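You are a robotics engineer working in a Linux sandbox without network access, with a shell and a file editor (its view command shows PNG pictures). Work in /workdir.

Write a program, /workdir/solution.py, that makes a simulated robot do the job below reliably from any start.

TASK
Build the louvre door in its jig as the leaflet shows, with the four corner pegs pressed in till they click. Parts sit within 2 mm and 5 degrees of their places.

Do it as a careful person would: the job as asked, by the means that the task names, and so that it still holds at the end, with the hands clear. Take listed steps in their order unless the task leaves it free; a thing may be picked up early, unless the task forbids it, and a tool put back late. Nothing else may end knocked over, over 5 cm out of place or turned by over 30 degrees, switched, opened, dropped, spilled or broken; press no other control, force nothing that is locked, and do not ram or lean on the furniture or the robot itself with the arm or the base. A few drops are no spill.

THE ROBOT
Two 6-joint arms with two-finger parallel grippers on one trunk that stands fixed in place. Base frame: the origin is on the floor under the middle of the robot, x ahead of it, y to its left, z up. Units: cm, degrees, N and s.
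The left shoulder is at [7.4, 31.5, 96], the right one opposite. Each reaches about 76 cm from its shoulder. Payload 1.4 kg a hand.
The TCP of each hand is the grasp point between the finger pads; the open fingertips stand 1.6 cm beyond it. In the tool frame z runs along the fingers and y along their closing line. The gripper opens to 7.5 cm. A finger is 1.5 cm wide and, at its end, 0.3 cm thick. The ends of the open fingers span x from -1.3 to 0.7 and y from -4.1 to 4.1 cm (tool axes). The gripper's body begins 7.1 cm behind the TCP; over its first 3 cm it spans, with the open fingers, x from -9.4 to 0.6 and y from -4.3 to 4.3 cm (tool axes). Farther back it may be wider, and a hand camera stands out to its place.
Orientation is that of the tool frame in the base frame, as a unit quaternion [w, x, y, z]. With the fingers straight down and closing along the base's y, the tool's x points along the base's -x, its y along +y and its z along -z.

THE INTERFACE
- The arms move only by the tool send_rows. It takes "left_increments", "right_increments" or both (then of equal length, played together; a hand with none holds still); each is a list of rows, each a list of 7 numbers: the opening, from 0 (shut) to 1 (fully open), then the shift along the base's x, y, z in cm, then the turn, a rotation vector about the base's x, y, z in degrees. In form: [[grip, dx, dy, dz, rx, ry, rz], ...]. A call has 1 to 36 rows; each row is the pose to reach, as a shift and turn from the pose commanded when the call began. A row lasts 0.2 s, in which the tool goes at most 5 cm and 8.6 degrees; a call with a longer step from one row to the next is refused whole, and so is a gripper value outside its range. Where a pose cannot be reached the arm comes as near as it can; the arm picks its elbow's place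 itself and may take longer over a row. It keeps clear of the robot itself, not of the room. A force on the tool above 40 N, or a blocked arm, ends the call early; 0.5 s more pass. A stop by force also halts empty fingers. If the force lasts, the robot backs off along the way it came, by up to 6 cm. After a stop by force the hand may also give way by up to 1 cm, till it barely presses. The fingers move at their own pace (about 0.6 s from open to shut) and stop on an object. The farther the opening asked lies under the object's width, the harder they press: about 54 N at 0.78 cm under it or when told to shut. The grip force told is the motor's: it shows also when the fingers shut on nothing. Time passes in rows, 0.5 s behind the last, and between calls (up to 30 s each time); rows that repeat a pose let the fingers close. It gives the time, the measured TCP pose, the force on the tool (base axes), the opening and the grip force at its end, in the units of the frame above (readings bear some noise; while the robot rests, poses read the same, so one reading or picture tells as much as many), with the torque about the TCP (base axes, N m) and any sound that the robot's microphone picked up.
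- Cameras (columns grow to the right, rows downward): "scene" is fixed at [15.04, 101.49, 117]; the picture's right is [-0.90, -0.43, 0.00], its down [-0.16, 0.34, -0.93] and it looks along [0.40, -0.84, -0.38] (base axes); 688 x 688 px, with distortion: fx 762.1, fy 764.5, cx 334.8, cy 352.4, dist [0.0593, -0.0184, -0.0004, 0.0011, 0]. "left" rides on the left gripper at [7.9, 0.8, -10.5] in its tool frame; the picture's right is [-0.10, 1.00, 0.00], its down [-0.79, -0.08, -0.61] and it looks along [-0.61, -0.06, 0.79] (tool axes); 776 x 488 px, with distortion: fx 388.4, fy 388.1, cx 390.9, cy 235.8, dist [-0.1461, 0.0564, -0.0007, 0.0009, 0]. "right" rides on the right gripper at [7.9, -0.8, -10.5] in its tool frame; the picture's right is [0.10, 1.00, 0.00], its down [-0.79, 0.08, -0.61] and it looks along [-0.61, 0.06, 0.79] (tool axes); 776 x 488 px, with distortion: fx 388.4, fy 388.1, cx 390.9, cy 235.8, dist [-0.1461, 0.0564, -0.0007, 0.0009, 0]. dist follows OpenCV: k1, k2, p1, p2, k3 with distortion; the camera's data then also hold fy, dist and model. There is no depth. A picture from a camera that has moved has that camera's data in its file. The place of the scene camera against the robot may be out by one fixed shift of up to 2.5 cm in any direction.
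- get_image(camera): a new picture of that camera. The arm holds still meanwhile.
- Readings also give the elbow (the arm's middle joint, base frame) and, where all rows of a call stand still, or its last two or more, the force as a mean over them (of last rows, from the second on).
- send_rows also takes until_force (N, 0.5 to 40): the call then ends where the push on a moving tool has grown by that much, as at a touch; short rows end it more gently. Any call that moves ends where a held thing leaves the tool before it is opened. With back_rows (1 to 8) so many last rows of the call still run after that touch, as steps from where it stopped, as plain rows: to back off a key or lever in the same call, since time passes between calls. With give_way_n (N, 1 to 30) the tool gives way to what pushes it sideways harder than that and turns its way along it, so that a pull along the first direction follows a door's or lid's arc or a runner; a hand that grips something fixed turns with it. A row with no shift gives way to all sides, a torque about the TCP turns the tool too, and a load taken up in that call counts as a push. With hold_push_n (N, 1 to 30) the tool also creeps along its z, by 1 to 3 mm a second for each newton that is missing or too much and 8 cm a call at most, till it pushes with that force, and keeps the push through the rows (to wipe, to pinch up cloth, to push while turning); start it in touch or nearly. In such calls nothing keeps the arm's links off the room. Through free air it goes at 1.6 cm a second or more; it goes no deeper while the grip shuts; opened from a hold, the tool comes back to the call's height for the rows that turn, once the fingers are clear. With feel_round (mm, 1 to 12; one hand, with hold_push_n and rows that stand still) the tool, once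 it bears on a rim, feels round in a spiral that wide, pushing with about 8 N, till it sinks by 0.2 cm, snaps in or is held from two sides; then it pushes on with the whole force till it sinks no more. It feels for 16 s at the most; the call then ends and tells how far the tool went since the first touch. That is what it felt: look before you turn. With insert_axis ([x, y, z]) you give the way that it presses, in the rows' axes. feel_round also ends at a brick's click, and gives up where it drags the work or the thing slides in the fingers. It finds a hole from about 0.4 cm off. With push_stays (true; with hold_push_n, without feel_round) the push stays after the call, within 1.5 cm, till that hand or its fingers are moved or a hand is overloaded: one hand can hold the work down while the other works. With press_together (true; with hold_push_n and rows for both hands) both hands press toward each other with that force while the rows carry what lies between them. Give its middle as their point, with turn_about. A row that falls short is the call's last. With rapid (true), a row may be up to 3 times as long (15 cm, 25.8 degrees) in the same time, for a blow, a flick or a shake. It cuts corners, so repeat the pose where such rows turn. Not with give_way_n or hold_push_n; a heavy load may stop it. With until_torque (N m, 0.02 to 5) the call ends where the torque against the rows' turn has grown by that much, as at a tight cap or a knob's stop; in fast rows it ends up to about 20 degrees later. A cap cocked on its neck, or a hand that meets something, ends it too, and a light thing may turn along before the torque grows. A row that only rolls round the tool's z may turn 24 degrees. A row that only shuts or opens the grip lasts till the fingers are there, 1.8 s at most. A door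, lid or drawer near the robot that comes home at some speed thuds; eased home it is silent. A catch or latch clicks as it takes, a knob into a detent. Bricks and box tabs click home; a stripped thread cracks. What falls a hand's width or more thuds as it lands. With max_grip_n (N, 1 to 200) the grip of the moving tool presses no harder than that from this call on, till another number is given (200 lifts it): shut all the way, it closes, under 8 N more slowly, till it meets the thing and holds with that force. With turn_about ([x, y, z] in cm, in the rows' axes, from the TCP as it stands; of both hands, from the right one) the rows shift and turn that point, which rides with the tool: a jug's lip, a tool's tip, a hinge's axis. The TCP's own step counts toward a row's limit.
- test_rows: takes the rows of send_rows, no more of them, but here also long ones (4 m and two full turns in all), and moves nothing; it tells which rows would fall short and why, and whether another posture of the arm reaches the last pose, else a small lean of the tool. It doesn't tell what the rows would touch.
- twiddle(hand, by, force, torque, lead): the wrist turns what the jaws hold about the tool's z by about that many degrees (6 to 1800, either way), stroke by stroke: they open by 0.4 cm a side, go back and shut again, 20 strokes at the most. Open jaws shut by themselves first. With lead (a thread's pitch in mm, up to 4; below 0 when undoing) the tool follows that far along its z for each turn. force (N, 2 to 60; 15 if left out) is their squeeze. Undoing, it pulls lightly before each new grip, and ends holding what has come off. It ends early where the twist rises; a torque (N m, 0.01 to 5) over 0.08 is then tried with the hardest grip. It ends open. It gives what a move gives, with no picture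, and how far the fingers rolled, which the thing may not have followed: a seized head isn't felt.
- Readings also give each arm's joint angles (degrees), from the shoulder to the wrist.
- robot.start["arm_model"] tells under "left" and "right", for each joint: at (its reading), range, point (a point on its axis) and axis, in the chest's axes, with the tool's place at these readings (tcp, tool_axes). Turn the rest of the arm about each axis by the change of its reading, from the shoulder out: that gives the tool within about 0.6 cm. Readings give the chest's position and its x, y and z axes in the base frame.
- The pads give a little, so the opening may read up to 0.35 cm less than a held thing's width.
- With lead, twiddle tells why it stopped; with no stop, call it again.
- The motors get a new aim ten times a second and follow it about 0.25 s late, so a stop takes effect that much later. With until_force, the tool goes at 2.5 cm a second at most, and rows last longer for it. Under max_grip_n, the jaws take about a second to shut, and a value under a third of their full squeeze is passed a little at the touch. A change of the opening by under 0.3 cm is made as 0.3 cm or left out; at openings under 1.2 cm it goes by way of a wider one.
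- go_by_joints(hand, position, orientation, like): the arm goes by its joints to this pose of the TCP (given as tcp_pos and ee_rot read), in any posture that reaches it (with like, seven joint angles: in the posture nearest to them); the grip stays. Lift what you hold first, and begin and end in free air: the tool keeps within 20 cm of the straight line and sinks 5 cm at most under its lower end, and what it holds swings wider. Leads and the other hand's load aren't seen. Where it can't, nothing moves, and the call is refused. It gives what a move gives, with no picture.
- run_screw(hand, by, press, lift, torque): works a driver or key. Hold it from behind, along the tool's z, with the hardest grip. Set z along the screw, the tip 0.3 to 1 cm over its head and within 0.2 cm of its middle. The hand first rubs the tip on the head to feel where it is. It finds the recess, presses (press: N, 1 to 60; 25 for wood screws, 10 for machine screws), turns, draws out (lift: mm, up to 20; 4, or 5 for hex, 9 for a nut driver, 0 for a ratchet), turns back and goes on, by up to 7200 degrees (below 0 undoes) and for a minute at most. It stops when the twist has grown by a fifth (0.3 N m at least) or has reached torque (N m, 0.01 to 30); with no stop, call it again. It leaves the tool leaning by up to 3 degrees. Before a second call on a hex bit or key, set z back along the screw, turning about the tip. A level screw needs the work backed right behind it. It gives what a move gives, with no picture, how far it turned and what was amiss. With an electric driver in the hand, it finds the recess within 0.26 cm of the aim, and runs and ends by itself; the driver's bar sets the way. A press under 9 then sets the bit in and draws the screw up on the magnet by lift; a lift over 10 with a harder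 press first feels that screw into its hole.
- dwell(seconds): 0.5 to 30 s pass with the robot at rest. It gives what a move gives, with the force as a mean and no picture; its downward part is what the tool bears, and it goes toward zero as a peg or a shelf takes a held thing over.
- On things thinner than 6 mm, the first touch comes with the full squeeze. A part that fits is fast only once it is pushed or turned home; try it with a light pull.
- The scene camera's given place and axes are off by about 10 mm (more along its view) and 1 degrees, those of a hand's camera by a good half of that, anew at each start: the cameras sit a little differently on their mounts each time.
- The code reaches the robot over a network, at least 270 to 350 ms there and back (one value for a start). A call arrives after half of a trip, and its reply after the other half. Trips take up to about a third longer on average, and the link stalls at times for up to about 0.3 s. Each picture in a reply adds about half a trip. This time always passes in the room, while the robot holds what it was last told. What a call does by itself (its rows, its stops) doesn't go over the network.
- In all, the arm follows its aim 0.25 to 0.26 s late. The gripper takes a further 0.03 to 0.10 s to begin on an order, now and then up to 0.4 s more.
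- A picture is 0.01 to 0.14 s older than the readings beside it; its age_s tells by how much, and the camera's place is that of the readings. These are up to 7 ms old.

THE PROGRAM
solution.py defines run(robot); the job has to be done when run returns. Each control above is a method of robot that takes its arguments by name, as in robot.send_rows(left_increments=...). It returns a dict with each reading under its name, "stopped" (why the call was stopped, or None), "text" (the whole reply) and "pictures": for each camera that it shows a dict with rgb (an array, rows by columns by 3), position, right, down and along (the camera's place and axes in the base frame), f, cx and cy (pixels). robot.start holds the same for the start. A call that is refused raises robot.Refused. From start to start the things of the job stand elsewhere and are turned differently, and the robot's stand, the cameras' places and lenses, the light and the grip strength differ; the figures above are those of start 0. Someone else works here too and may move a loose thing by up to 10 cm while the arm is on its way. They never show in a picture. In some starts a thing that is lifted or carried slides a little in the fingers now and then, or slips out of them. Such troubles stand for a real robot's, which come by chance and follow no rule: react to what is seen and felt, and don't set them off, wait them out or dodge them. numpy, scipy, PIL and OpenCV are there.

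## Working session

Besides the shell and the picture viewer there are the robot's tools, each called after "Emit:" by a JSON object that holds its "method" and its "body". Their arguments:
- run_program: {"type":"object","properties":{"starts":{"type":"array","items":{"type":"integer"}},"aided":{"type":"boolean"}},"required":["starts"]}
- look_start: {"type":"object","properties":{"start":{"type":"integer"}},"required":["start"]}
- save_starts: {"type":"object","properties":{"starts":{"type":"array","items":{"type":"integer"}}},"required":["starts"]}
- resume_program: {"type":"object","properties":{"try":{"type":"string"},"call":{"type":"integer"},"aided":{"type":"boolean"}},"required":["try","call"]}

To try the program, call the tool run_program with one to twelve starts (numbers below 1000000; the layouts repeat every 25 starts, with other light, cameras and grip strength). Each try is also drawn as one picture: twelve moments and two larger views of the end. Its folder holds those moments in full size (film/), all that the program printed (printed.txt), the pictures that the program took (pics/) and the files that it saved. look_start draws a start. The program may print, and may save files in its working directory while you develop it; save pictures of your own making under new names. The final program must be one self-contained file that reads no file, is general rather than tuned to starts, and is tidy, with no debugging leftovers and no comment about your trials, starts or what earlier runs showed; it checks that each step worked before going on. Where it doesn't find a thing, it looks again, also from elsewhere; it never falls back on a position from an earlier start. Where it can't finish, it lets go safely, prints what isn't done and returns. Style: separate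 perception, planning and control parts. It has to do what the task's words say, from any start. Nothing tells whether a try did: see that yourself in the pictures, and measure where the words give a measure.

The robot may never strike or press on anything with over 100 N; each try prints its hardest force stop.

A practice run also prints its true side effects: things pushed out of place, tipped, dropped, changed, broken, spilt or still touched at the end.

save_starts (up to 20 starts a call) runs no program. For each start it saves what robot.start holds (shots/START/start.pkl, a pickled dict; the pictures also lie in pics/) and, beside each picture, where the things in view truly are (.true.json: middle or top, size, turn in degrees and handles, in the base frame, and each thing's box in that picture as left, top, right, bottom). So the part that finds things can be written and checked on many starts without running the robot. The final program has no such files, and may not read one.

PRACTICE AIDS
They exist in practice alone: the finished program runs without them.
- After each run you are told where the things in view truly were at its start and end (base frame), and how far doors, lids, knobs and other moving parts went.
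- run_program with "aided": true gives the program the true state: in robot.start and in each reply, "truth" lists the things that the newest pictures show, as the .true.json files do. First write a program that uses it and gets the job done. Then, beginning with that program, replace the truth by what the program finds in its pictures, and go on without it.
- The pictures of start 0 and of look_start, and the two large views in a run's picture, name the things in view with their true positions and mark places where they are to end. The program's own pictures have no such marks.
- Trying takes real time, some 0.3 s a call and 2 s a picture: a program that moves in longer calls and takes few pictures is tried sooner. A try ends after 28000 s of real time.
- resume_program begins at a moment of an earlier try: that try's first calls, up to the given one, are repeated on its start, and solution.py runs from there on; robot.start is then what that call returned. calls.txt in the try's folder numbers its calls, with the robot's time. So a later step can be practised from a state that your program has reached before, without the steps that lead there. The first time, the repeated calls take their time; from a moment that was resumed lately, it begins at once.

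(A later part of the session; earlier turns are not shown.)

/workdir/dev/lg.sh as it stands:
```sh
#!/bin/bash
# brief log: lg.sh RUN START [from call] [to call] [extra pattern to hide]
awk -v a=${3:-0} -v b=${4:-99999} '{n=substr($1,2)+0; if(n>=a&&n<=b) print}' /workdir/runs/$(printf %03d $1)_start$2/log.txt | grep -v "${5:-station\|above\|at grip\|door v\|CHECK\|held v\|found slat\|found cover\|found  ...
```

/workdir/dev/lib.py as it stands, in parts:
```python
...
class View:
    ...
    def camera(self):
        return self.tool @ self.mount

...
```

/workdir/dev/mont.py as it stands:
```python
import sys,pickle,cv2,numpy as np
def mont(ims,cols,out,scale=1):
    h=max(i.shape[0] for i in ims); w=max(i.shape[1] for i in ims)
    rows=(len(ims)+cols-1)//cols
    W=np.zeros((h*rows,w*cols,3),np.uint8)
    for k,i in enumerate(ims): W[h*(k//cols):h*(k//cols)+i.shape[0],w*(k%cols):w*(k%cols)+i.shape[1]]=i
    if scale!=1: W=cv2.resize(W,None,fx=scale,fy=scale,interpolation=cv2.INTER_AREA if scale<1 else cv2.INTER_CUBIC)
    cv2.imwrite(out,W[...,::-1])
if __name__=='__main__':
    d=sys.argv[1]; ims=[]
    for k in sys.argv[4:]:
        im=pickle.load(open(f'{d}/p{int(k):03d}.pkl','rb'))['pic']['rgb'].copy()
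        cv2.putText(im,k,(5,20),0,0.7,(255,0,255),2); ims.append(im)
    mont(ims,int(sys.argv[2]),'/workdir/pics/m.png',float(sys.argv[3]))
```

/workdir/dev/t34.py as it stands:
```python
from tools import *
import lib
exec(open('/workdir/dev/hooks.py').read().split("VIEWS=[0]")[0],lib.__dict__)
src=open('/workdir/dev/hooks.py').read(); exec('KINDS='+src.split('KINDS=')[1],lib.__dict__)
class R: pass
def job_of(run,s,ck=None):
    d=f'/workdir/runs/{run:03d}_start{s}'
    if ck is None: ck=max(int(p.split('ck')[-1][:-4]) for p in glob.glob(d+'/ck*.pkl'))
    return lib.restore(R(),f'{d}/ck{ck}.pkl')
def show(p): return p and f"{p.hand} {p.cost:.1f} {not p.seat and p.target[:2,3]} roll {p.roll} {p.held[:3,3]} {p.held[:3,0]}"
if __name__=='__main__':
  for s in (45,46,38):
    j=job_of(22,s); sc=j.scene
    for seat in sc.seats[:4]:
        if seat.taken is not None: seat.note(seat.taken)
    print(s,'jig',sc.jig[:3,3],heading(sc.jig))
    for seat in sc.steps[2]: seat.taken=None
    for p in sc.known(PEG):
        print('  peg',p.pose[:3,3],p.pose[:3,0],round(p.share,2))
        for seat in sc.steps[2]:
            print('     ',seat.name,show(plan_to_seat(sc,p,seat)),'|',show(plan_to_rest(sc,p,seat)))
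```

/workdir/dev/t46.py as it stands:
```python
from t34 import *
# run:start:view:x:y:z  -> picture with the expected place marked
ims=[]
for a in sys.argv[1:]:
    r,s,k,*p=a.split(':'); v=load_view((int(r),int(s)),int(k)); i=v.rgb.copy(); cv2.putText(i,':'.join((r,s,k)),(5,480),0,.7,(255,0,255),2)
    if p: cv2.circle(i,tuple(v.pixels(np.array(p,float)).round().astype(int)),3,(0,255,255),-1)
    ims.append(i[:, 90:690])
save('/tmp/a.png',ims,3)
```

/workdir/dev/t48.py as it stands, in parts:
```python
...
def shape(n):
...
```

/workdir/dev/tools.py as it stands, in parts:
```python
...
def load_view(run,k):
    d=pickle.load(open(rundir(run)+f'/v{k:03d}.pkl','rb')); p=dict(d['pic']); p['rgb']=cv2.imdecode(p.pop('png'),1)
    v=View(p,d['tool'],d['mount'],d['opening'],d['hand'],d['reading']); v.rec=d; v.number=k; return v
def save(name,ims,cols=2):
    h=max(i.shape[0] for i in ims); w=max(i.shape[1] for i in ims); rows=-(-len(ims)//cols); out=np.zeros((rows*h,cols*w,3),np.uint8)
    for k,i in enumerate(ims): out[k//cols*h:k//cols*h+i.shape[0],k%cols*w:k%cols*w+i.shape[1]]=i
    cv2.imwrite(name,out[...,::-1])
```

View /workdir/runs/060_start279/film.png

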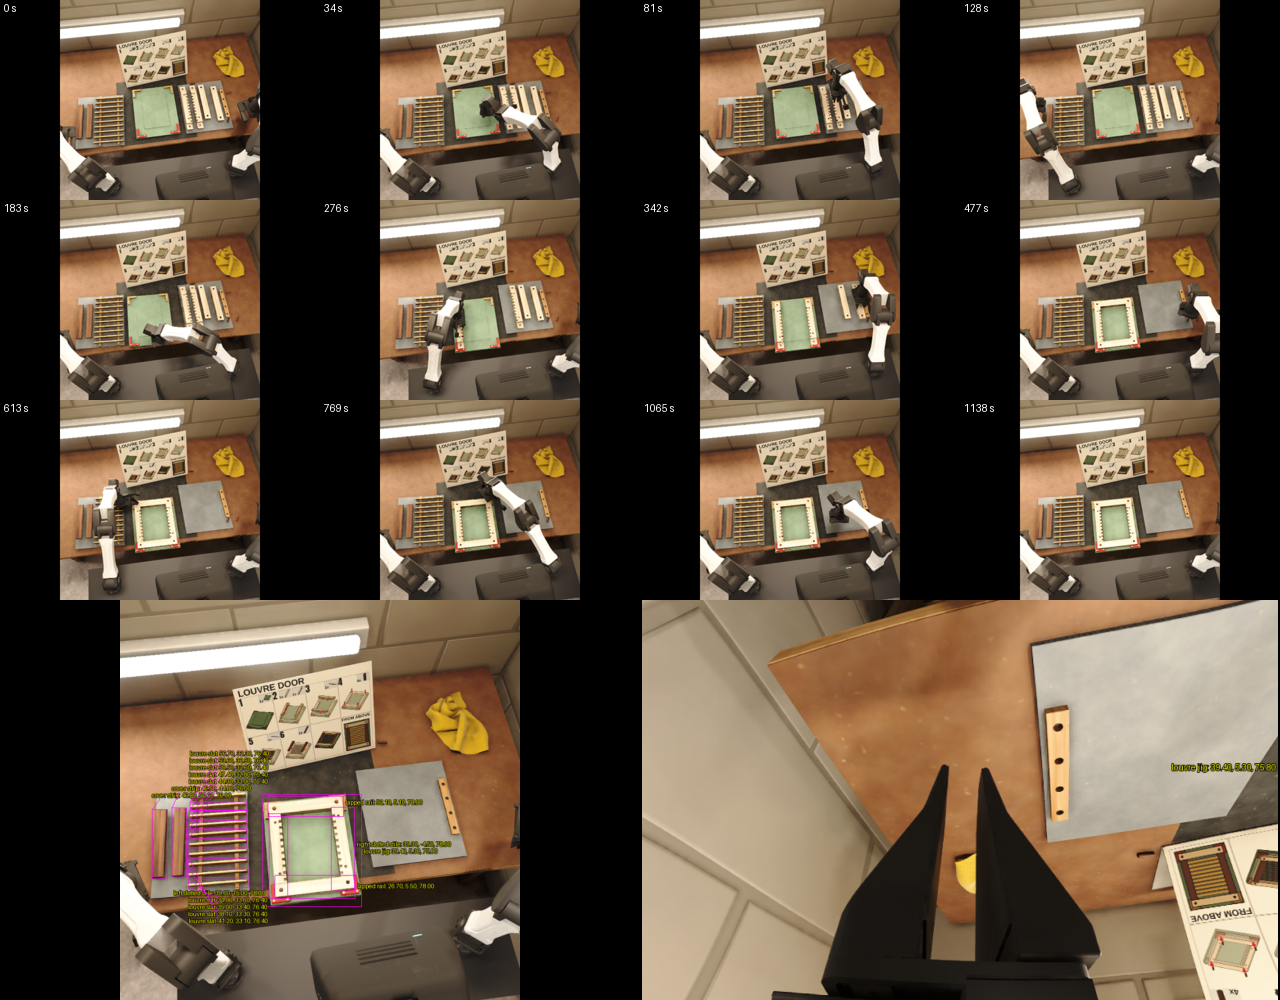

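```bash
cd /workdir/dev; cat tools.py | head -60; python t46.py 60:279:59 60:279:60 60:279:61 60:279:62 60:279:63 60:279:64
```

```text
import sys,pickle,glob,json,time
sys.path.insert(0,'/workdir/dev')
from lib import *
import lib
from mont import mont
np.set_printoptions(precision=2,suppress=True,linewidth=200)
def q2R(q): return Rotation.from_quat([q[1],q[2],q[3],q[0]]).as_matrix()
def start(s): return pickle.load(open(f'/workdir/shots/{s}/start.pkl','rb'))
def given_mount(st,h): return inverse(pose(st[h+'_tcp_pos'],q2R(st[h+'_ee_rot'])))@picture_pose(st['pictures'][h])
def draw(v,shape,T,fit=None,z=1,im=None,others=None,gamma=1,col=(0,0,255)):
    if im is None:
        im=v.rgb if gamma==1 else (255*(v.rgb/255.)**gamma).astype(np.uint8)
        im=cv2.resize(im,None,fx=z,fy=z,interpolation=cv2.INTER_CUBIC)
    seen,pts,px,al=visible_edges(v,shape,T,others)
    hit=dict(zip(fit.seen,fit.hits)) if fit is not None else None
    for i,p,t,fr in zip(seen,(px+.5)*z-.5,al*max(2,z),v.free[v.indices(px)]):
        if not fr: continue
        c=col if hit is None or hit.get(i,False) else (255,0,255)
        cv2.line(im,tuple(((p-t)*16).astype(int)),tuple(((p+t)*16).astype(int)),c,1,cv2.LINE_AA,4)
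    return im
def fit_params(items,P,keys,reach=3,iters=6,verbose=True):
    """items: dicts with view, build(P), pose, guess, cov, others."""
    for it in range(iters):
        H=np.eye(len(keys))*2.;b=np.zeros(len(keys))
        for d in items:
            v=d['view'];S=d['build'](P)
            f=refine_pose(v,S,d['pose'],d['guess'],d['cov'],d.get('others'),(reach,)); d['pose']=T=f.pose; d['fit']=f
            seen,pts,px,al=visible_edges(v,S,T,d.get('others')); k=v.free[v.indices(px)]; seen,pts,px,al=seen[k],pts[k],px[k],al[k]
            if len(seen)<6: continue
            n,off,st=edge_peaks(v,px,al,reach); ap=np.sqrt(st)*np.exp(-.5*(off/(reach*.5))**2); j=ap.argmax(1); r=np.arange(len(j)); e=off[r,j]
            w=(ap[r,j]>1e-3)/(1+(e/(reach/3))**2)**2
            eye=(inverse(T)@v.camera)[:3,3]
            Jp=np.stack([((v.pixels(apply(T@from_twist(s),pts))-px)*n).sum(1) for s in np.eye(6)*.01],1)/.01
            Jm=np.stack([((v.pixels(apply(T,d['build']({**P,k:P[k]+.01}).edges(eye)[0][seen]))-px)*n).sum(1) for k in keys],1)/.01
            K0=np.linalg.inv(d['cov']); A=Jp.T@(Jp*w[:,None])+K0; B=Jp.T@(Jm*w[:,None]); K=np.linalg.solve(A,B)
            H+=Jm.T@(Jm*w[:,None])-B.T@K; b+=Jm.T@(w*e)-K.T@(Jp.T@(w*e)-K0@to_twist(inverse(d['guess'])@T))
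        for k,x in zip(keys,np.linalg.solve(H,b)): P[k]+=float(x)
    if verbose: print({k:round(P[k],3) for k in keys},'share',np.mean([d['fit'].share for d in items]).round(2))

def fit_groups(groups,P,keys,reach=3,iters=6,prior=2.):
    """groups: dicts with pose, guess, cov, looks=[(view, build, others)]"""
    n=len(keys)
    for it in range(iters):
        H=np.eye(n)*prior;b=np.zeros(n);back=[];res=[]
        for g in groups:
            T=g['pose'];K0=np.linalg.inv(g['cov']);A=K0.copy();B=np.zeros((6,n));a=-K0@to_twist(inverse(g['guess'])@T)
            for v,build,others in g['looks']:
                S=build(P); seen,pts,px,al=visible_edges(v,S,T,others); k=v.free[v.indices(px)]; seen,pts,px,al=seen[k],pts[k],px[k],al[k]
                if len(seen)<6: continue
                nn,off,st=edge_peaks(v,px,al,reach); ap=np.sqrt(st)*np.exp(-.5*(off/(reach*.5))**2); j=ap.argmax(1); r=np.arange(len(j)); e=off[r,j]
                ok=ap[r,j]>1e-3; w=ok/(1+(e/(reach/3))**2)**2; res.append(np.where(ok,e,9))
                eye=(inverse(T)@v.camera)[:3,3]
                Jp=np.stack([((v.pixels(apply(T@from_twist(s),pts))-px)*nn).sum(1) for s in np.eye(6)*.01],1)/.01
                Jm=np.stack([((v.pixels(apply(T,build({**P,k:P[k]+.01}).edges(eye)[0][seen]))-px)*nn).sum(1) for k in keys],1)/.01 if n else np.zeros((len(e),0))
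                A+=Jp.T@(Jp*w[:,None]);B+=Jp.T@(Jm*w[:,None]);a+=Jp.T@(w*e);H+=Jm.T@(Jm*w[:,None]);b+=Jm.T@(w*e)
            K=np.linalg.solve(A,B);H-=B.T@K;b-=K.T@a;back.append((np.linalg.solve(A,a),K))
        d=np.linalg.solve(H,b)
        for k,x in zip(keys,d): P[k]+=float(x)
        for g,(x,K) in zip(groups,back): g['pose']=g['pose']@from_twist(x-K@d)
    e=np.concatenate(res); sd=np.sqrt(np.diag(np.linalg.inv(H)))
```

View /tmp/a.png

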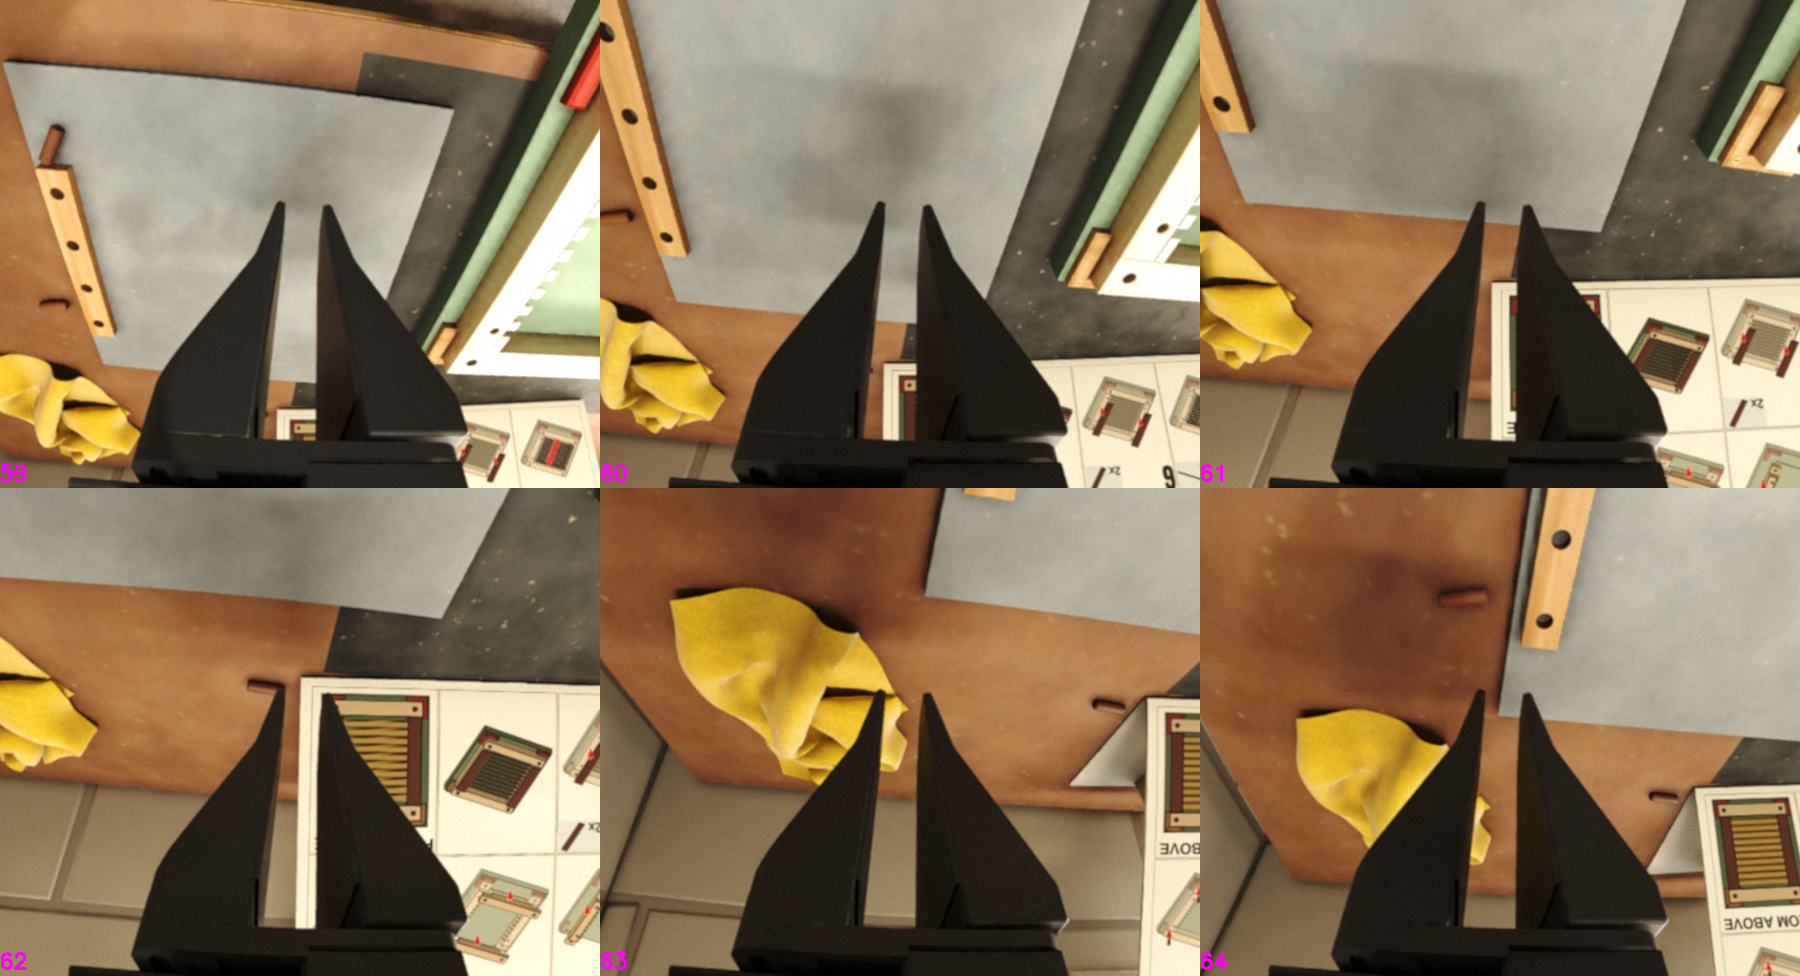

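```bash
cd /workdir/dev; cat > t85.py <<'E'
from t34 import *
def ground(v,px,z=74.5):
    K=np.array([[v.focal[0],0,v.centre[0]],[0,v.focal[1],v.centre[1]],[0,0,1]])
    x,y=cv2.undistortPoints(np.array([[px]],float),K,v.dist)[0,0]
    d=v.camera[:3,:3]@(x,y,1); return v.camera[:3,3]+d*(z-v.camera[2,3])/d[2]
if __name__=='__main__':
  for k,px in ((62,(352,198)),(63,(598,218)),(64,(554,309)),(62,(391,188)),(63,(636,208))):
    print(k,ground(load_view((60,279),k),px))
  ims=[cv2.imread(p)[...,::-1] for p in sorted(glob.glob('/workdir/runs/060_start279/film/*'))[:6]]
  print(ims[0].shape)
  h=ims[0].shape[0]
  save('/tmp/a.png',[cv2.resize(i[int(.2*h):int(.7*h),int(.5*h):],(600,600)) for i in ims],3)
E
python t85.py; cat pg.py; python pg.py 049 | tail -50
```

```text
62 [ 73.62 -26.07  74.5 ]
63 [ 73.98 -25.25  74.5 ]
64 [ 74.1  -25.69  74.5 ]
62 [ 71.93 -22.97  74.5 ]
63 [ 72.04 -22.65  74.5 ]
(400, 640, 3)
import sys,glob,re,numpy as np
from scipy.spatial.transform import Rotation as R
np.set_printoptions(precision=2,suppress=True,linewidth=200)
for run in sys.argv[1:]:
  for f in sorted(glob.glob(f'/workdir/runs/{run}_start*/log.txt')):
    rows=[];hand=''
    for l in open(f):
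        if '==' in l and 'peg' in l: hand=l.split()[5]+(' direct' if 'to seat' in l and float(re.findall(r'cost ([\d.]+)',l)[0])>11 else '')
        if 'above  ' in l: rows=[]
        if 'above  ' in l or 'station' in l:
            rows.append(np.array([float(x) for x in l.split('[')[2].split(']')[0].split()]))
        if 'DEPTH' in l and 'peg' in l:
            r=rows[0][3:]; al=np.array([0,-r[2],r[1]]); al/=np.linalg.norm(al); ac=np.cross([1,0,0],al)
            out=[]
            for v in rows:
                foot=v[:3]+R.from_rotvec(np.radians(v[3:])).apply([1.5,0,0])-[1.5,0,0]
                out.append('%5.2f %5.2f %4.2f'%(foot@al,foot@ac,-foot[0]))
            w=l.split(); print(f.split('/')[-2][9:],w[2][0]+w[3][0],hand[0]+'d'*('direct' in hand),'|'.join(out[1:]),w[-1])
217 fl l -0.20  0.08 0.70|-0.07  0.20 0.41| 0.02  0.17 0.34| 0.01  0.16 -0.15|-0.10  0.05 -0.20 -0.15
217 fr l -0.42 -0.01 0.58|-0.02 -0.25 0.18| 0.00 -0.26 0.06|-0.07 -0.31 -0.39|-0.12 -0.22 -0.38 -0.12
217 nl l -0.39  0.03 0.58|-0.07  0.19 0.44|-0.04  0.08 0.26|-0.10  0.11 -0.19|-0.02  0.14 -0.24 -0.16
217 nr r -0.41  0.12 0.84| 0.13 -0.24 0.40| 0.02 -0.10 0.32|-0.04 -0.20 -0.64|-0.09 -0.16 -0.81 -0.28
222 fl l -0.42  0.10 0.73|-0.11 -0.19 0.39|-0.04 -0.14 0.36|-0.08 -0.17 -0.19|-0.16 -0.11 -0.24 -0.14
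222 fr r -0.10 -0.09 0.67| 0.06 -0.20 0.49| 0.03 -0.13 0.47|-0.10 -0.16 -0.42|-0.09 -0.16 -0.43 -0.24
222 nl l -0.20  0.13 0.74|-0.02  0.10 0.54| 0.09  0.18 0.46| 0.05  0.29 -0.31| 0.05  0.25 -0.39 -0.23
222 nr r -0.38  0.05 0.52|-0.08 -0.11 0.31| 0.01 -0.12 0.16|-0.07 -0.14 -0.47|-0.09 -0.11 -0.51 -0.28
224 fl l -0.20  0.01 0.99| 0.20  0.28 0.72| 0.19  0.25 0.46| 0.02  0.20 -0.48|-0.05  0.21 -0.61 -0.25
224 fr r -0.30 -0.05 0.70|-0.08  0.14 0.40| 0.00  0.14 0.32|-0.04  0.11 -0.11|-0.13  0.07 -0.16 0.02
224 nl l -0.26 -0.10 0.92| 0.06  0.19 0.52| 0.16  0.16 0.43|-0.04  0.23 -0.39|-0.13  0.16 -0.62 -0.29
224 nr rd -0.26  0.02 0.77|-0.03 -0.15 0.41| 0.07 -0.15 0.30|-0.09 -0.11 -0.44|-0.14 -0.11 -0.72 -0.3
231 fl l -0.23 -0.03 0.87|-0.05 -0.16 0.63| 0.00 -0.18 0.51|-0.12 -0.21 -0.47|-0.29 -0.14 -0.59 -0.29
231 fr r -0.45 -0.00 0.76|-0.05  0.10 0.56| 0.06  0.13 0.40| 0.04  0.11 -0.23|-0.14  0.07 -0.30 -0.19
231 nl l -0.34  0.16 0.67|-0.07  0.24 0.50| 0.07  0.23 0.38|-0.09  0.39 -0.47|-0.16  0.36 -0.61 -0.29
231 nr r -0.31  0.01 0.77|-0.09 -0.14 0.60| 0.08 -0.12 0.47|-0.07 -0.11 -0.48|-0.15 -0.08 -0.51 -0.29
233 fl l -0.49 -0.10 0.63|-0.09  0.06 0.29|-0.04 -0.01 0.22|-0.14 -0.01 -0.50|-0.16  0.02 -0.57 -0.29
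233 fr l -0.22  0.02 0.85| 0.08 -0.19 0.43|-0.05 -0.11 0.35|-0.03 -0.03 -0.03|-0.04 -0.06 -0.11 0.03
233 nl l -0.44 -0.10 0.62|-0.10 -0.07 0.45| 0.03 -0.04 0.31|-0.11 -0.07 -0.43|-0.17 -0.00 -0.65 -0.29
233 nr r -0.23  0.03 0.88| 0.05 -0.05 0.54| 0.15 -0.04 0.46|-0.13 -0.15 -0.62|-0.17 -0.10 -0.66 -0.31
```

View /tmp/a.png

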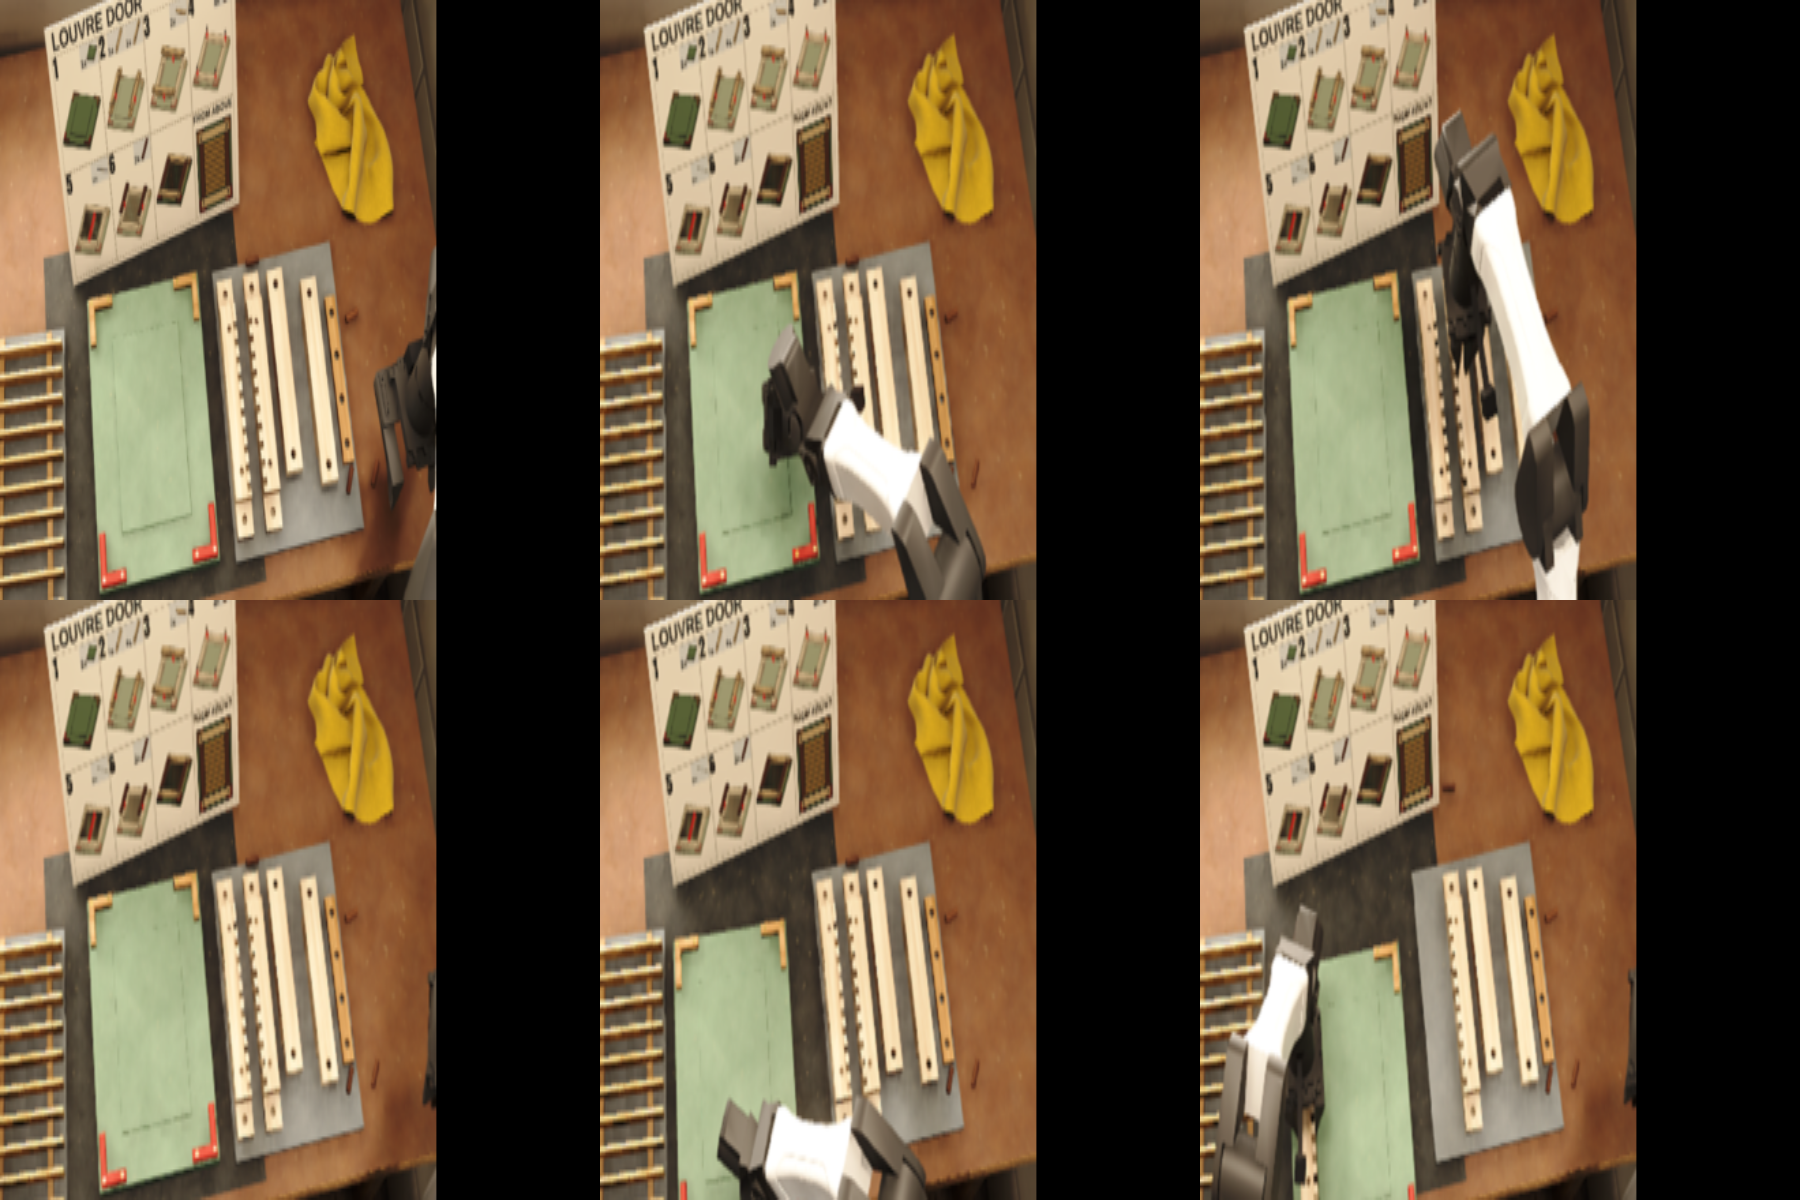

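```bash
cd /workdir; dev/lg.sh 60 279 40 130 "station\|above\|door v\|CHECK\|held v\|press\|haul\|strained\|in seat\|found slat" | cut -c1-190; for d in runs/*_start{4,54,79,29,104}; do [ -f $d/log.txt ] && echo $d && grep "found peg" $d/log.txt | head -4; done; sed -n 95,112p runs/060_start279/calls.txt | cut -c1-150
```

```text
[44] found left stile [ 47.37 -16.65 76.22] yaw -1 tilt 1 share 0.87
[44] found right stile [ 47.29 -23.08 76.25] yaw -1 tilt 0 share 0.90
[44] found rail [ 49.15 -28.56 76.26] yaw -1 tilt 0 share 0.92
[44] found rail [ 46.88 -36.1 76.29] yaw 179 tilt 1 share 0.94
[44] found tray [ 46.83 -41.42 75.33] yaw -1 tilt 0 share 0.97
[53] found cover strip [47.98 49.95 76.79] yaw 176 tilt 4 share 0.74
[53] found cover strip [47.62 44.19 76.61] yaw 176 tilt 3 share 0.78
[53] jig [47.76 3.12] -1.3 miss 7.3
[58] find jig [(187, 0.81, [43.3, 7.2]), (126, 0.41, [46.5, 34.4]), (40, 0.41, [45.6, -27.5]), (187, 0.81, [43.3, 7.2])]
[58] jig [43.29 7.23] -3.6 miss 4.4
[78] find jig [(183, 0.76, [39.8, 4.4]), (45, 0.43, [45.0, -27.3]), (53, 0.25, [37.8, 37.3]), (183, 0.76, [39.8, 4.4])]
[78] == left stile right cost 1.8 to rest [ 47.37 -16.65 76.22] roll 0 held [-2.47 0. 1.15] [-1. -0. -0.09]
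[80] either 87 0.86 86 0.85 gain -2 [-0.11 0.13 0.17 0.01 0.32 0.02]
[80] part v29 87 0.86 [-0.1 0.13 0.14 0.05 0.21 0.01]
[82] at grip [ 0.06 0.03 0.06 0.49 0.12 -0.02]
[88] either 37 0.76 40 0.78 gain 4 [-0.04 0. -0.04 -0.14 -0.29 0.04]
[98] laid v32 (95, 0.95, ([-0.1 , -0.05, 0.15, -0.02, 0.02, 0.06]))
[98] found left stile [38.04 0.98 78.28] yaw -2 tilt 0 share 0.93
[98] == left stile left cost 0.3 to seat [38.04 0.98 78.28] roll 0 held [-2.47 0. 1.15] [-1. 0. -0.09]
[101] either 74 1.00 74 1.00 gain 0 [-0.07 0.08 0.17 -0.07 0.17 -0.02]
[101] part v33 74 1.0 [-0.06 0.08 0.15 -0.09 0.06 -0.01]
[104] at grip [-0.02 0.05 -0.06 -0.25 0.03 -0.32]
[110] either 37 0.95 37 0.95 gain 0 [ 0.13 0. 0.12 -0.14 -0.29 -0.12]
[120] DEPTH left stile 0.25 0.24
[124] RESULT left stile v37 (75, 1.0, ([-0.01, -0. , 0.03, -0.23, 0.07, 0.01]), (0.06))
[124] == right stile right cost 0.4 to seat [ 47.29 -23.08 76.25] roll 0 held [-2.47 -0. 1.15] [-1. -0. -0.09]
[127] either 95 0.95 95 0.95 gain 0 [-0.1 0.07 0.11 -0.1 0.32 -0.13]
[127] part v38 95 0.95 [-0.09 0.08 0.09 -0.03 0.22 -0.13]
runs/026_start54
[94]   found peg [ 35.49 -40.76  74.62] yaw 147 tilt 0 share 0.91
runs/029_start79
[255]   found peg [ 74.03 -25.05  74.92] yaw 85 tilt 2 share 0.90
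[255]   found peg [ 35.83 -40.79  75.68] yaw 147 tilt 0 share 0.88
[255]   found peg [ 54.   -46.59  74.8 ] yaw 103 tilt 5 share 0.72
[255]   found peg [ 35.73 -47.13  75.13] yaw 143 tilt 5 share 0.67
95 238.4 s send_rows
96 239.6 s send_rows
97 241.5 s send_rows
98 241.8 s get_image
99 247.6 s send_rows
100 252.2 s send_rows
101 252.5 s get_image
102 254.2 s send_rows
103 255.2 s send_rows
104 256.6 s send_rows
105 258.3 s send_rows
106 259.9 s send_rows
107 261.7 s send_rows
108 262.0 s get_image
109 263.2 s send_rows
110 263.5 s get_image
111 265.4 s send_rows
112 266.4 s send_rows
```

```bash
cd /workdir; python - <<'E'
import glob,re
seen={}
for f in sorted(glob.glob('runs/0[3-6]*_start*/log.txt')):
    s=int(f.split('start')[1].split('/')[0]); L=[l for l in open(f) if 'found peg' in l]
    if not L: continue
    c=L[0].split()[0]; P=[re.findall(r'\[([^\]]*)\]',l)[1].split()+[l.split('yaw')[1].split()[0]] for l in L if l.startswith(c)]
    seen.setdefault(s%25,[]).append((f[5:8],s,sorted((round(float(p[0])),round(float(p[1])),round(float(p[2]),1)) for p in P)))
for k in sorted(seen):
    for e in seen[k][-3:]: print(k,*e)
E
```

```text
0 051 150 [(39, -24, 75.7), (55, -34, 74.8), (60, -35, 74.8), (66, -35, 74.6)]
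0 051 175 [(38, -24, 75.8), (55, -34, 75.0), (60, -35, 74.7), (66, -35, 74.7)]
0 057 250 [(38, -24, 75.8), (55, -34, 74.8), (60, -35, 74.9), (66, -35, 74.6)]
1 036 126 [(36, -35, 75.0), (45, -37, 74.5), (54, -37, 74.9), (58, -23, 75.8)]
1 051 201 [(37, -35, 74.7), (45, -37, 74.5), (54, -36, 74.8), (58, -22, 75.7)]
1 057 226 [(37, -35, 74.7), (45, -37, 74.5), (54, -36, 74.7), (58, -22, 75.3)]
2 036 127 [(31, -24, 75.8), (38, -32, 74.9), (62, -35, 75.2), (65, -10, 75.1)]
2 045 152 [(32, -24, 75.5), (38, -33, 74.5), (63, -35, 74.6), (66, -10, 74.5)]
2 047 177 [(31, -24, 75.5), (38, -33, 74.6), (63, -35, 74.5), (71, -10, 75.3)]
3 042 153 [(30, -26, 74.9), (32, -18, 75.2), (42, -37, 74.9), (58, -34, 74.9)]
4 039 129 [(76, -27, 75.1)]
4 040 129 [(35, -1, 77.6)]
4 060 279 [(36, -47, 74.8), (36, -41, 75.5), (54, -47, 75.1)]
5 036 130 [(43, -52, 75.2), (50, -53, 75.0), (51, -48, 75.2), (63, -36, 75.7)]
5 060 280 [(43, -52, 74.5), (50, -52, 74.5), (52, -48, 74.8), (63, -36, 75.7)]
6 036 131 [(31, -44, 75.0), (44, -46, 75.4), (44, -46, 75.6), (55, -24, 74.7)]
6 049 231 [(31, -44, 74.5), (37, -47, 74.7), (44, -46, 74.6), (55, -23, 74.6)]
6 060 281 [(31, -44, 75.1), (37, -47, 74.5), (44, -46, 74.7), (55, -23, 74.6)]
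7 045 182 [(31, -24, 74.8), (34, -30, 75.2), (47, -36, 75.4), (61, -26, 75.7)]
7 047 207 [(30, -24, 75.2), (34, -30, 75.3), (47, -36, 74.9), (61, -26, 75.9)]
7 057 232 [(30, -24, 75.2), (34, -30, 75.4), (47, -36, 74.9), (61, -26, 75.6)]
8 048 208 [(19, -28, 75.7), (25, -36, 74.7), (38, -36, 74.8), (49, -22, 75.9)]
8 049 233 [(18, -27, 75.7), (26, -36, 74.5), (38, -36, 74.7), (49, -23, 75.9)]
8 058 258 [(18, -27, 75.7), (25, -36, 74.6), (38, -36, 74.6), (49, -22, 75.8)]
9 034 84 [(27, -33, 75.9), (31, -36, 75.9), (44, -48, 75.1), (59, -21, 75.6)]
9 060 284 [(27, -33, 75.6), (31, -36, 75.6), (44, -48, 74.5), (59, -21, 75.3)]
10 041 135 [(23, -42, 75.1), (23, -26, 75.3), (53, -31, 76.0), (54, -26, 75.7)]
11 041 136 [(37, -36, 75.3), (48, -36, 74.6), (59, -29, 75.4), (60, -18, 74.8)]
12 041 137 [(21, -36, 75.2), (21, -25, 75.3), (21, -18, 75.9), (38, -37, 75.2)]
12 060 287 [(21, -36, 74.9), (21, -25, 75.5), (21, -18, 75.8), (38, -37, 75.0)]
13 051 163 [(33, -37, 74.5), (38, -41, 75.7), (48, -47, 74.8), (62, -48, 75.0)]
13 058 238 [(34, -37, 74.7), (39, -41, 75.9), (48, -47, 74.6), (62, -48, 74.8)]
13 058 263 [(33, -37, 74.5), (38, -41, 75.8), (48, -46, 74.8), (61, -47, 75.1)]
14 034 114 [(27, -45, 76.0), (37, -49, 75.2), (55, -36, 75.9), (56, -33, 75.9)]
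14 042 139 [(27, -45, 76.0), (36, -48, 75.0), (55, -36, 75.9), (56, -33, 75.9)]
14 060 289 [(27, -45, 75.8), (36, -48, 75.5), (56, -33, 75.9)]
15 042 140 [(32, -26, 75.6), (37, -46, 75.5), (62, -43, 76.1), (65, -32, 76.2)]
16 045 166 [(36, -35, 75.1), (47, -37, 75.0), (53, -35, 75.5)]
17 047 192 [(25, -35, 75.2), (35, -37, 74.8), (42, -35, 75.0), (47, -20, 75.8)]
17 049 217 [(25, -35, 75.1), (35, -37, 74.8), (42, -35, 74.8), (46, -20, 75.7)]
17 057 242 [(25, -35, 75.0), (35, -37, 74.8), (42, -35, 74.8), (46, -20, 75.8)]
18 051 143 [(36, -40, 75.8), (37, -38, 75.8), (39, -52, 75.0), (49, -52, 74.9)]
18 057 243 [(36, -40, 75.5), (37, -37, 75.6), (39, -52, 74.6), (49, -52, 74.7)]
18 058 268 [(37, -37, 75.4), (39, -52, 74.9), (49, -52, 74.7)]
19 048 194 [(33, -27, 75.4), (52, -35, 75.0), (55, -43, 74.7), (55, -26, 75.9)]
20 048 195 [(21, -42, 75.0), (24, -34, 75.7), (38, -42, 74.5), (53, -30, 75.9)]
21 048 196 [(40, -33, 74.9), (45, -37, 74.7), (60, -21, 74.5)]
22 048 197 [(21, -42, 75.0), (22, -29, 75.7), (25, -38, 75.4), (46, -38, 75.5)]
22 049 222 [(21, -42, 74.9), (22, -29, 75.4), (25, -38, 75.3), (47, -38, 75.2)]
23 048 198 [(31, -34, 74.7), (31, -28, 75.0), (51, -36, 74.5), (58, -36, 74.5)]
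24 047 199 [(33, -34, 75.6), (44, -47, 75.2), (47, -30, 75.9)]
24 049 224 [(33, -34, 75.7), (38, -45, 74.7), (45, -47, 74.5), (47, -30, 75.5)]
24 058 249 [(33, -34, 75.7), (38, -45, 74.8), (45, -47, 75.3), (47, -30, 76.0)]
```

```bash
cd /workdir; for r in 040_start129 041_start135 045_start152 048_start194 051_start150; do echo $r; grep -n -A7 "def mark_out\|def in_work_area" runs/$r/solution.py | grep "fixtures\|return\|\"\"\""; grep -n "fixtures +=" runs/$r/solution.py; done; dev/lg.sh 39 129 | cut -c1-190 | head -30;  dev/lg.sh 40 129 | cut -c1-190 | head -20
```

```text
040_start129
1025:        self.fixtures += Blocks.box((0, -22, -1), (12, 22, 32), foot)
041_start135
1025:        self.fixtures += Blocks.box((0, -22, -1), (12, 22, 32), foot)
045_start152
1037:        self.fixtures += Blocks.box((0, -22, -1), (12, 22, 32), foot)
048_start194
1039-        """The work is laid out round the jig; the leaflet leans back on a stand behind it, and a wall may be at the bench's end."""
1042-        self.fixtures += Blocks.box((0, -22, -1), (12, 22, 32), middle @ shift(22) @ turn(y=24))
1043-        self.fixtures += Blocks.box((-80, -90, 0), (80, -76, 80), middle)
1046-        return (np.abs(place - self.first_jig)[:2, 3] < (30, 62)).all()
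1049-        return sum((part.blocks for part in self.parts if part not in without), Blocks())
1052-        return self.fixtures + self.door().blocks.moved(self.jig) + self.loose(*without)
1042:        self.fixtures += Blocks.box((0, -22, -1), (12, 22, 32), middle @ shift(22) @ turn(y=24))
1043:        self.fixtures += Blocks.box((-80, -90, 0), (80, -76, 80), middle)
051_start150
1046-        """The work is laid out round the jig; the leaflet leans back on a stand behind it, and a wall may be at the bench's end."""
1049-        self.fixtures += Blocks.box((0, -29, -1), (12, 29, 32), middle @ shift(22) @ turn(y=24))
1050-        self.fixtures += Blocks.box((-80, -90, 0), (80, -76, 80), middle)
1054-        return -30 < x < 22 and abs(y) < 62
1057-        return sum((part.blocks for part in self.parts if part not in without), Blocks())
1049:        self.fixtures += Blocks.box((0, -29, -1), (12, 29, 32), middle @ shift(22) @ turn(y=24))
1050:        self.fixtures += Blocks.box((-80, -90, 0), (80, -76, 80), middle)
[617] == near right peg right cost 16.0 to rest [ 73.5 -26.2 74.96] roll 0 held [0.12 0.01 1.61] [ 0. 1. -0.]
[620] either 25 0.66 26 0.68 gain 2 [ 0.44 -0.26 -0.24 -0. -1.37 1.35]
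[620] part v0 25 0.66 [ 0.43 -0.23 -0.22 0.02 -1.69 1.8 ]
[627] width 0.00
[629] LOST a peg was lost [ 73.81 -25.83 74.72]
[635] found peg [ 75.88 -26.53 75.09] yaw 98 tilt 3 share 0.83
[659] peg? [ 76.07 -26.91 74.99] 0.76 2 52 -> [ 76.23 -26.54 74.81] 0.87 2 [14, 15]
[663] peg? [ 75.4 -27.29 75.35] 0.67 2 39 -> [ 75.8 -26.51 75.05] 0.6 2 [16, 17]
[663] found peg [ 76.23 -26.54 74.81] yaw 93 tilt 1 share 0.87
[663] TROUBLE there is no peg in reach
[687] peg? [ 76.33 -26.65 74.83] 0.87 3 73 -> [ 76.34 -26.51 74.77] 0.87 2 [28, 29]
[687] found peg [ 76.34 -26.51 74.77] yaw 95 tilt 1 share 0.87
[687] TROUBLE there is no peg in reach
[711] peg? [ 76.31 -26.73 74.83] 0.83 3 64 -> [ 76.33 -26.5 74.77] 0.86 2 [40, 41]
[715] peg? [ 75.48 -27.32 75.31] 0.67 2 41 -> [ 75.82 -26.52 75.03] 0.69 2 [42, 43]
[715] found peg [ 76.33 -26.5 74.77] yaw 94 tilt 1 share 0.86
[715] TROUBLE there is no peg in reach
[739] peg? [ 76.24 -26.66 74.86] 0.87 3 73 -> [ 76.28 -26.53 74.8 ] 0.91 2 [54, 55]
[739] found peg [ 76.28 -26.53 74.8 ] yaw 95 tilt 1 share 0.91
[739] TROUBLE there is no peg in reach
[763] peg? [ 76.25 -26.65 74.86] 0.84 3 67 -> [ 76.31 -26.55 74.77] 0.88 2 [66, 67]
[763] found peg [ 76.31 -26.55 74.77] yaw 94 tilt 0 share 0.88
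[763] TROUBLE there is no peg in reach
[787] peg? [ 76.3 -26.64 74.83] 0.85 3 70 -> [ 76.33 -26.52 74.78] 0.89 2 [78, 79]
[787] found peg [ 76.33 -26.52 74.78] yaw 94 tilt 0 share 0.89
[787] TROUBLE there is no peg in reach
[787] FAILED there is no peg in reach
[617] == near right peg right cost 20.4 to rest [ 73.5 -26.2 74.96] roll 0 held [0.5 0.01 1.2 ] [-0.14 0.98 0.15]
[620] either 28 0.74 29 0.76 gain 2 [ 0.5 -0.29 -0.29 0. -1.3 1.26]
[620] part v0 28 0.74 [ 0.49 -0.26 -0.27 0.02 -2.04 2.23]
[628] either 19 0.66 28 0.97 gain 14 [ 0.01 -0.55 -0.27 -1.75 -0.58 -0.17]
[636] laid v3 None
[636] LOST a peg was lost [35.21 -0.74 77.42]
[642] found peg [34.82 -0.62 77.59] yaw 79 tilt 0 share 0.95
[642] == near right peg right cost 1.7 to seat [34.82 -0.62 77.59] roll 0 held [-0.34 -0. 1.9 ] [-0.71 -0. 0.71]
[644] either 33 0.75 34 0.76 gain 1 [ 0.08 -0.11 -0.05 0. 2.67 -0.66]
[644] part v7 33 0.75 [-0.02 -0.12 -0. -0.02 2.74 -0.58]
[653] either 13 0.65 20 1.00 gain 11 [ 0.15 0. -0.14 0.01 -4.56 -0.01]
[660] strained v10 n=150 s=0.85 [-0.02 -0.2 0.03 -0.04 -0.13 -0.02]
[660] DEPTH near right peg -0.13 -0.24
[664] in seat [(25, 0.81)]
[664] RESULT near right peg v11 (25, 0.81, ([ 0.26, 0.02, 0.03, -0.03, 0.28, -0.6 ]), (-0.26))
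[670] press 3.3 [-0.3 -0.4 -0.44] [-2.4, -2.6, 0.2]
[671] press 0.0 [-0.25 -0.3 -0.62] [-0.4, -0.6, 2.5]
[672] press 2.3 [-0.2 -0.32 -0.87] [-0.4, -0.1, 5.4]
[673] press 4.1 [-0.24 -0.29 -1.01] [-2.1, -1.7, 6.8]
[674] press 6.5 [-0.25 -0.34 -1.12] [-1.3, -1.4, 8.8]
```

```bash
cd /workdir/dev; cat > t86.py <<'E'
from tools import *
ims=[]
for a in sys.argv[1:]:
    d,*ks=a.split(':'); F=sorted(glob.glob(f'/workdir/runs/{d}/film/*'))
    for k in ks:
        i=cv2.imread(F[int(k)])[...,::-1]; i=cv2.resize(i[100:290,290:520],None,fx=2.6,fy=2.6,interpolation=cv2.INTER_CUBIC); cv2.putText(i,d+' '+F[int(k)].split('/')[-1],(5,20),0,.7,(255,0,255),2); ims.append(i)
save('/tmp/a.png',ims,3)
E
python t86.py 047_start177:0:4:6 045_start152:0:4:6 029_start79:3:4:5; cd ..; dev/lg.sh 47 177 | grep -A12 "peg.*7[01]\.[0-9]* *-\(9\|10\)" | grep -v "press\|either" | cut -c1-150 | head -40
```

```text
[285] close peg [70.8 -9.61 75.1 ] 0.55 19 -> [70.64 -9.62 75.32] [-0.06 1. 0.01] 0.59 15 [79, 80]
[285] found peg [ 62.69 -35.4 74.49] yaw 27 tilt 2 share 0.78
[285] found peg [ 31.42 -24.41 75.51] yaw 24 tilt 0 share 0.81
[285] found peg [ 37.73 -32.51 74.63] yaw -179 tilt 1 share 0.80
[285] found peg [70.64 -9.62 75.32] yaw 94 tilt 1 share 0.59
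[285] == far left peg right cost 10.8 to rest [ 31.42 -24.41 75.51] roll 0 held [-0.08 0. 1.31] [-0.97 -0. 0.26]
[287] part v81 40 0.75 [-0.05 -0.1 -0.06 -0.05 -0.9 0.11]
[305] laid v84 (49, 0.89, ([ 0.1 , -0.17, 0.17, 0. , -0.22, 0.3 ]))
[305] found peg [35.27 12.46 77.36] yaw 32 tilt 0 share 0.85
[305] == far left peg left cost 3.6 to seat [35.27 12.46 77.36] roll 0 held [-0.34 0. 1.89] [-0.71 -0. 0.71]
[308] part v85 50 0.83 [-0.4 -0.08 0.09 -0.02 -0.27 0.1 ]
[327] strained v88 n=119 s=0.89 [-0.25 0.38 -0.26 -0.29 -0.09 0.15]
[327] DEPTH far left peg -0.02 -0.29
--
[499] close peg [70.76 -9.32 75.01] 0.58 22 -> [70.8 -8.88 75.43] [-0.85 0.07 -0.51] 0.18 -24 [126, 127]
[499] TROUBLE there is no peg in reach
[523] close peg [65.47 -9.51 74.46] 0.65 68 -> [65.51 -9.87 74.64] [-0.51 -0.86 -0.02] 0.74 48 [138, 139]
[523] found peg [65.51 -9.87 74.64] yaw -121 tilt 1 share 0.74
[523] == near right peg right cost 19.1 to rest [65.51 -9.87 74.64] roll -12 held [0.08 0.05 1.7 ] [ 0.82 -0. -0.57]
[525] part v140 26 0.46 [ 0.08 -0.18 0.06 -0.06 0.15 -0.25]
[546] laid v143 (51, 0.85, ([-0.29, 0.53, 0.19, 0.01, 0.45, 0.4 ]))
[546] found peg [35.14 12.15 77.39] yaw -177 tilt 0 share 0.79
[546] == near right peg left cost 3.3 to seat [35.14 12.15 77.39] roll 0 held [-0.34 0. 1.9 ] [ 0.71 -0. -0.71]
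[549] part v144 40 0.8 [0.1 0.18 0.07 0.04 0.26 0.2 ]Traceback (most recent call last):
  File "/workdir/dev/t86.py", line 6, in <module>
    i=cv2.imread(F[int(k)])[...,::-1]; i=cv2.resize(i[100:290,290:520],None,fx=2.6,fy=2.6,interpolation=cv2.INTER_CUBIC); cv2.putText(i,d+' '+F[int(k)].split('/')[-1],(5,20),0,.7,(255,0,255),2); ims.append(i)
                 ~^^^^^^^^
IndexError: list index out of range
```

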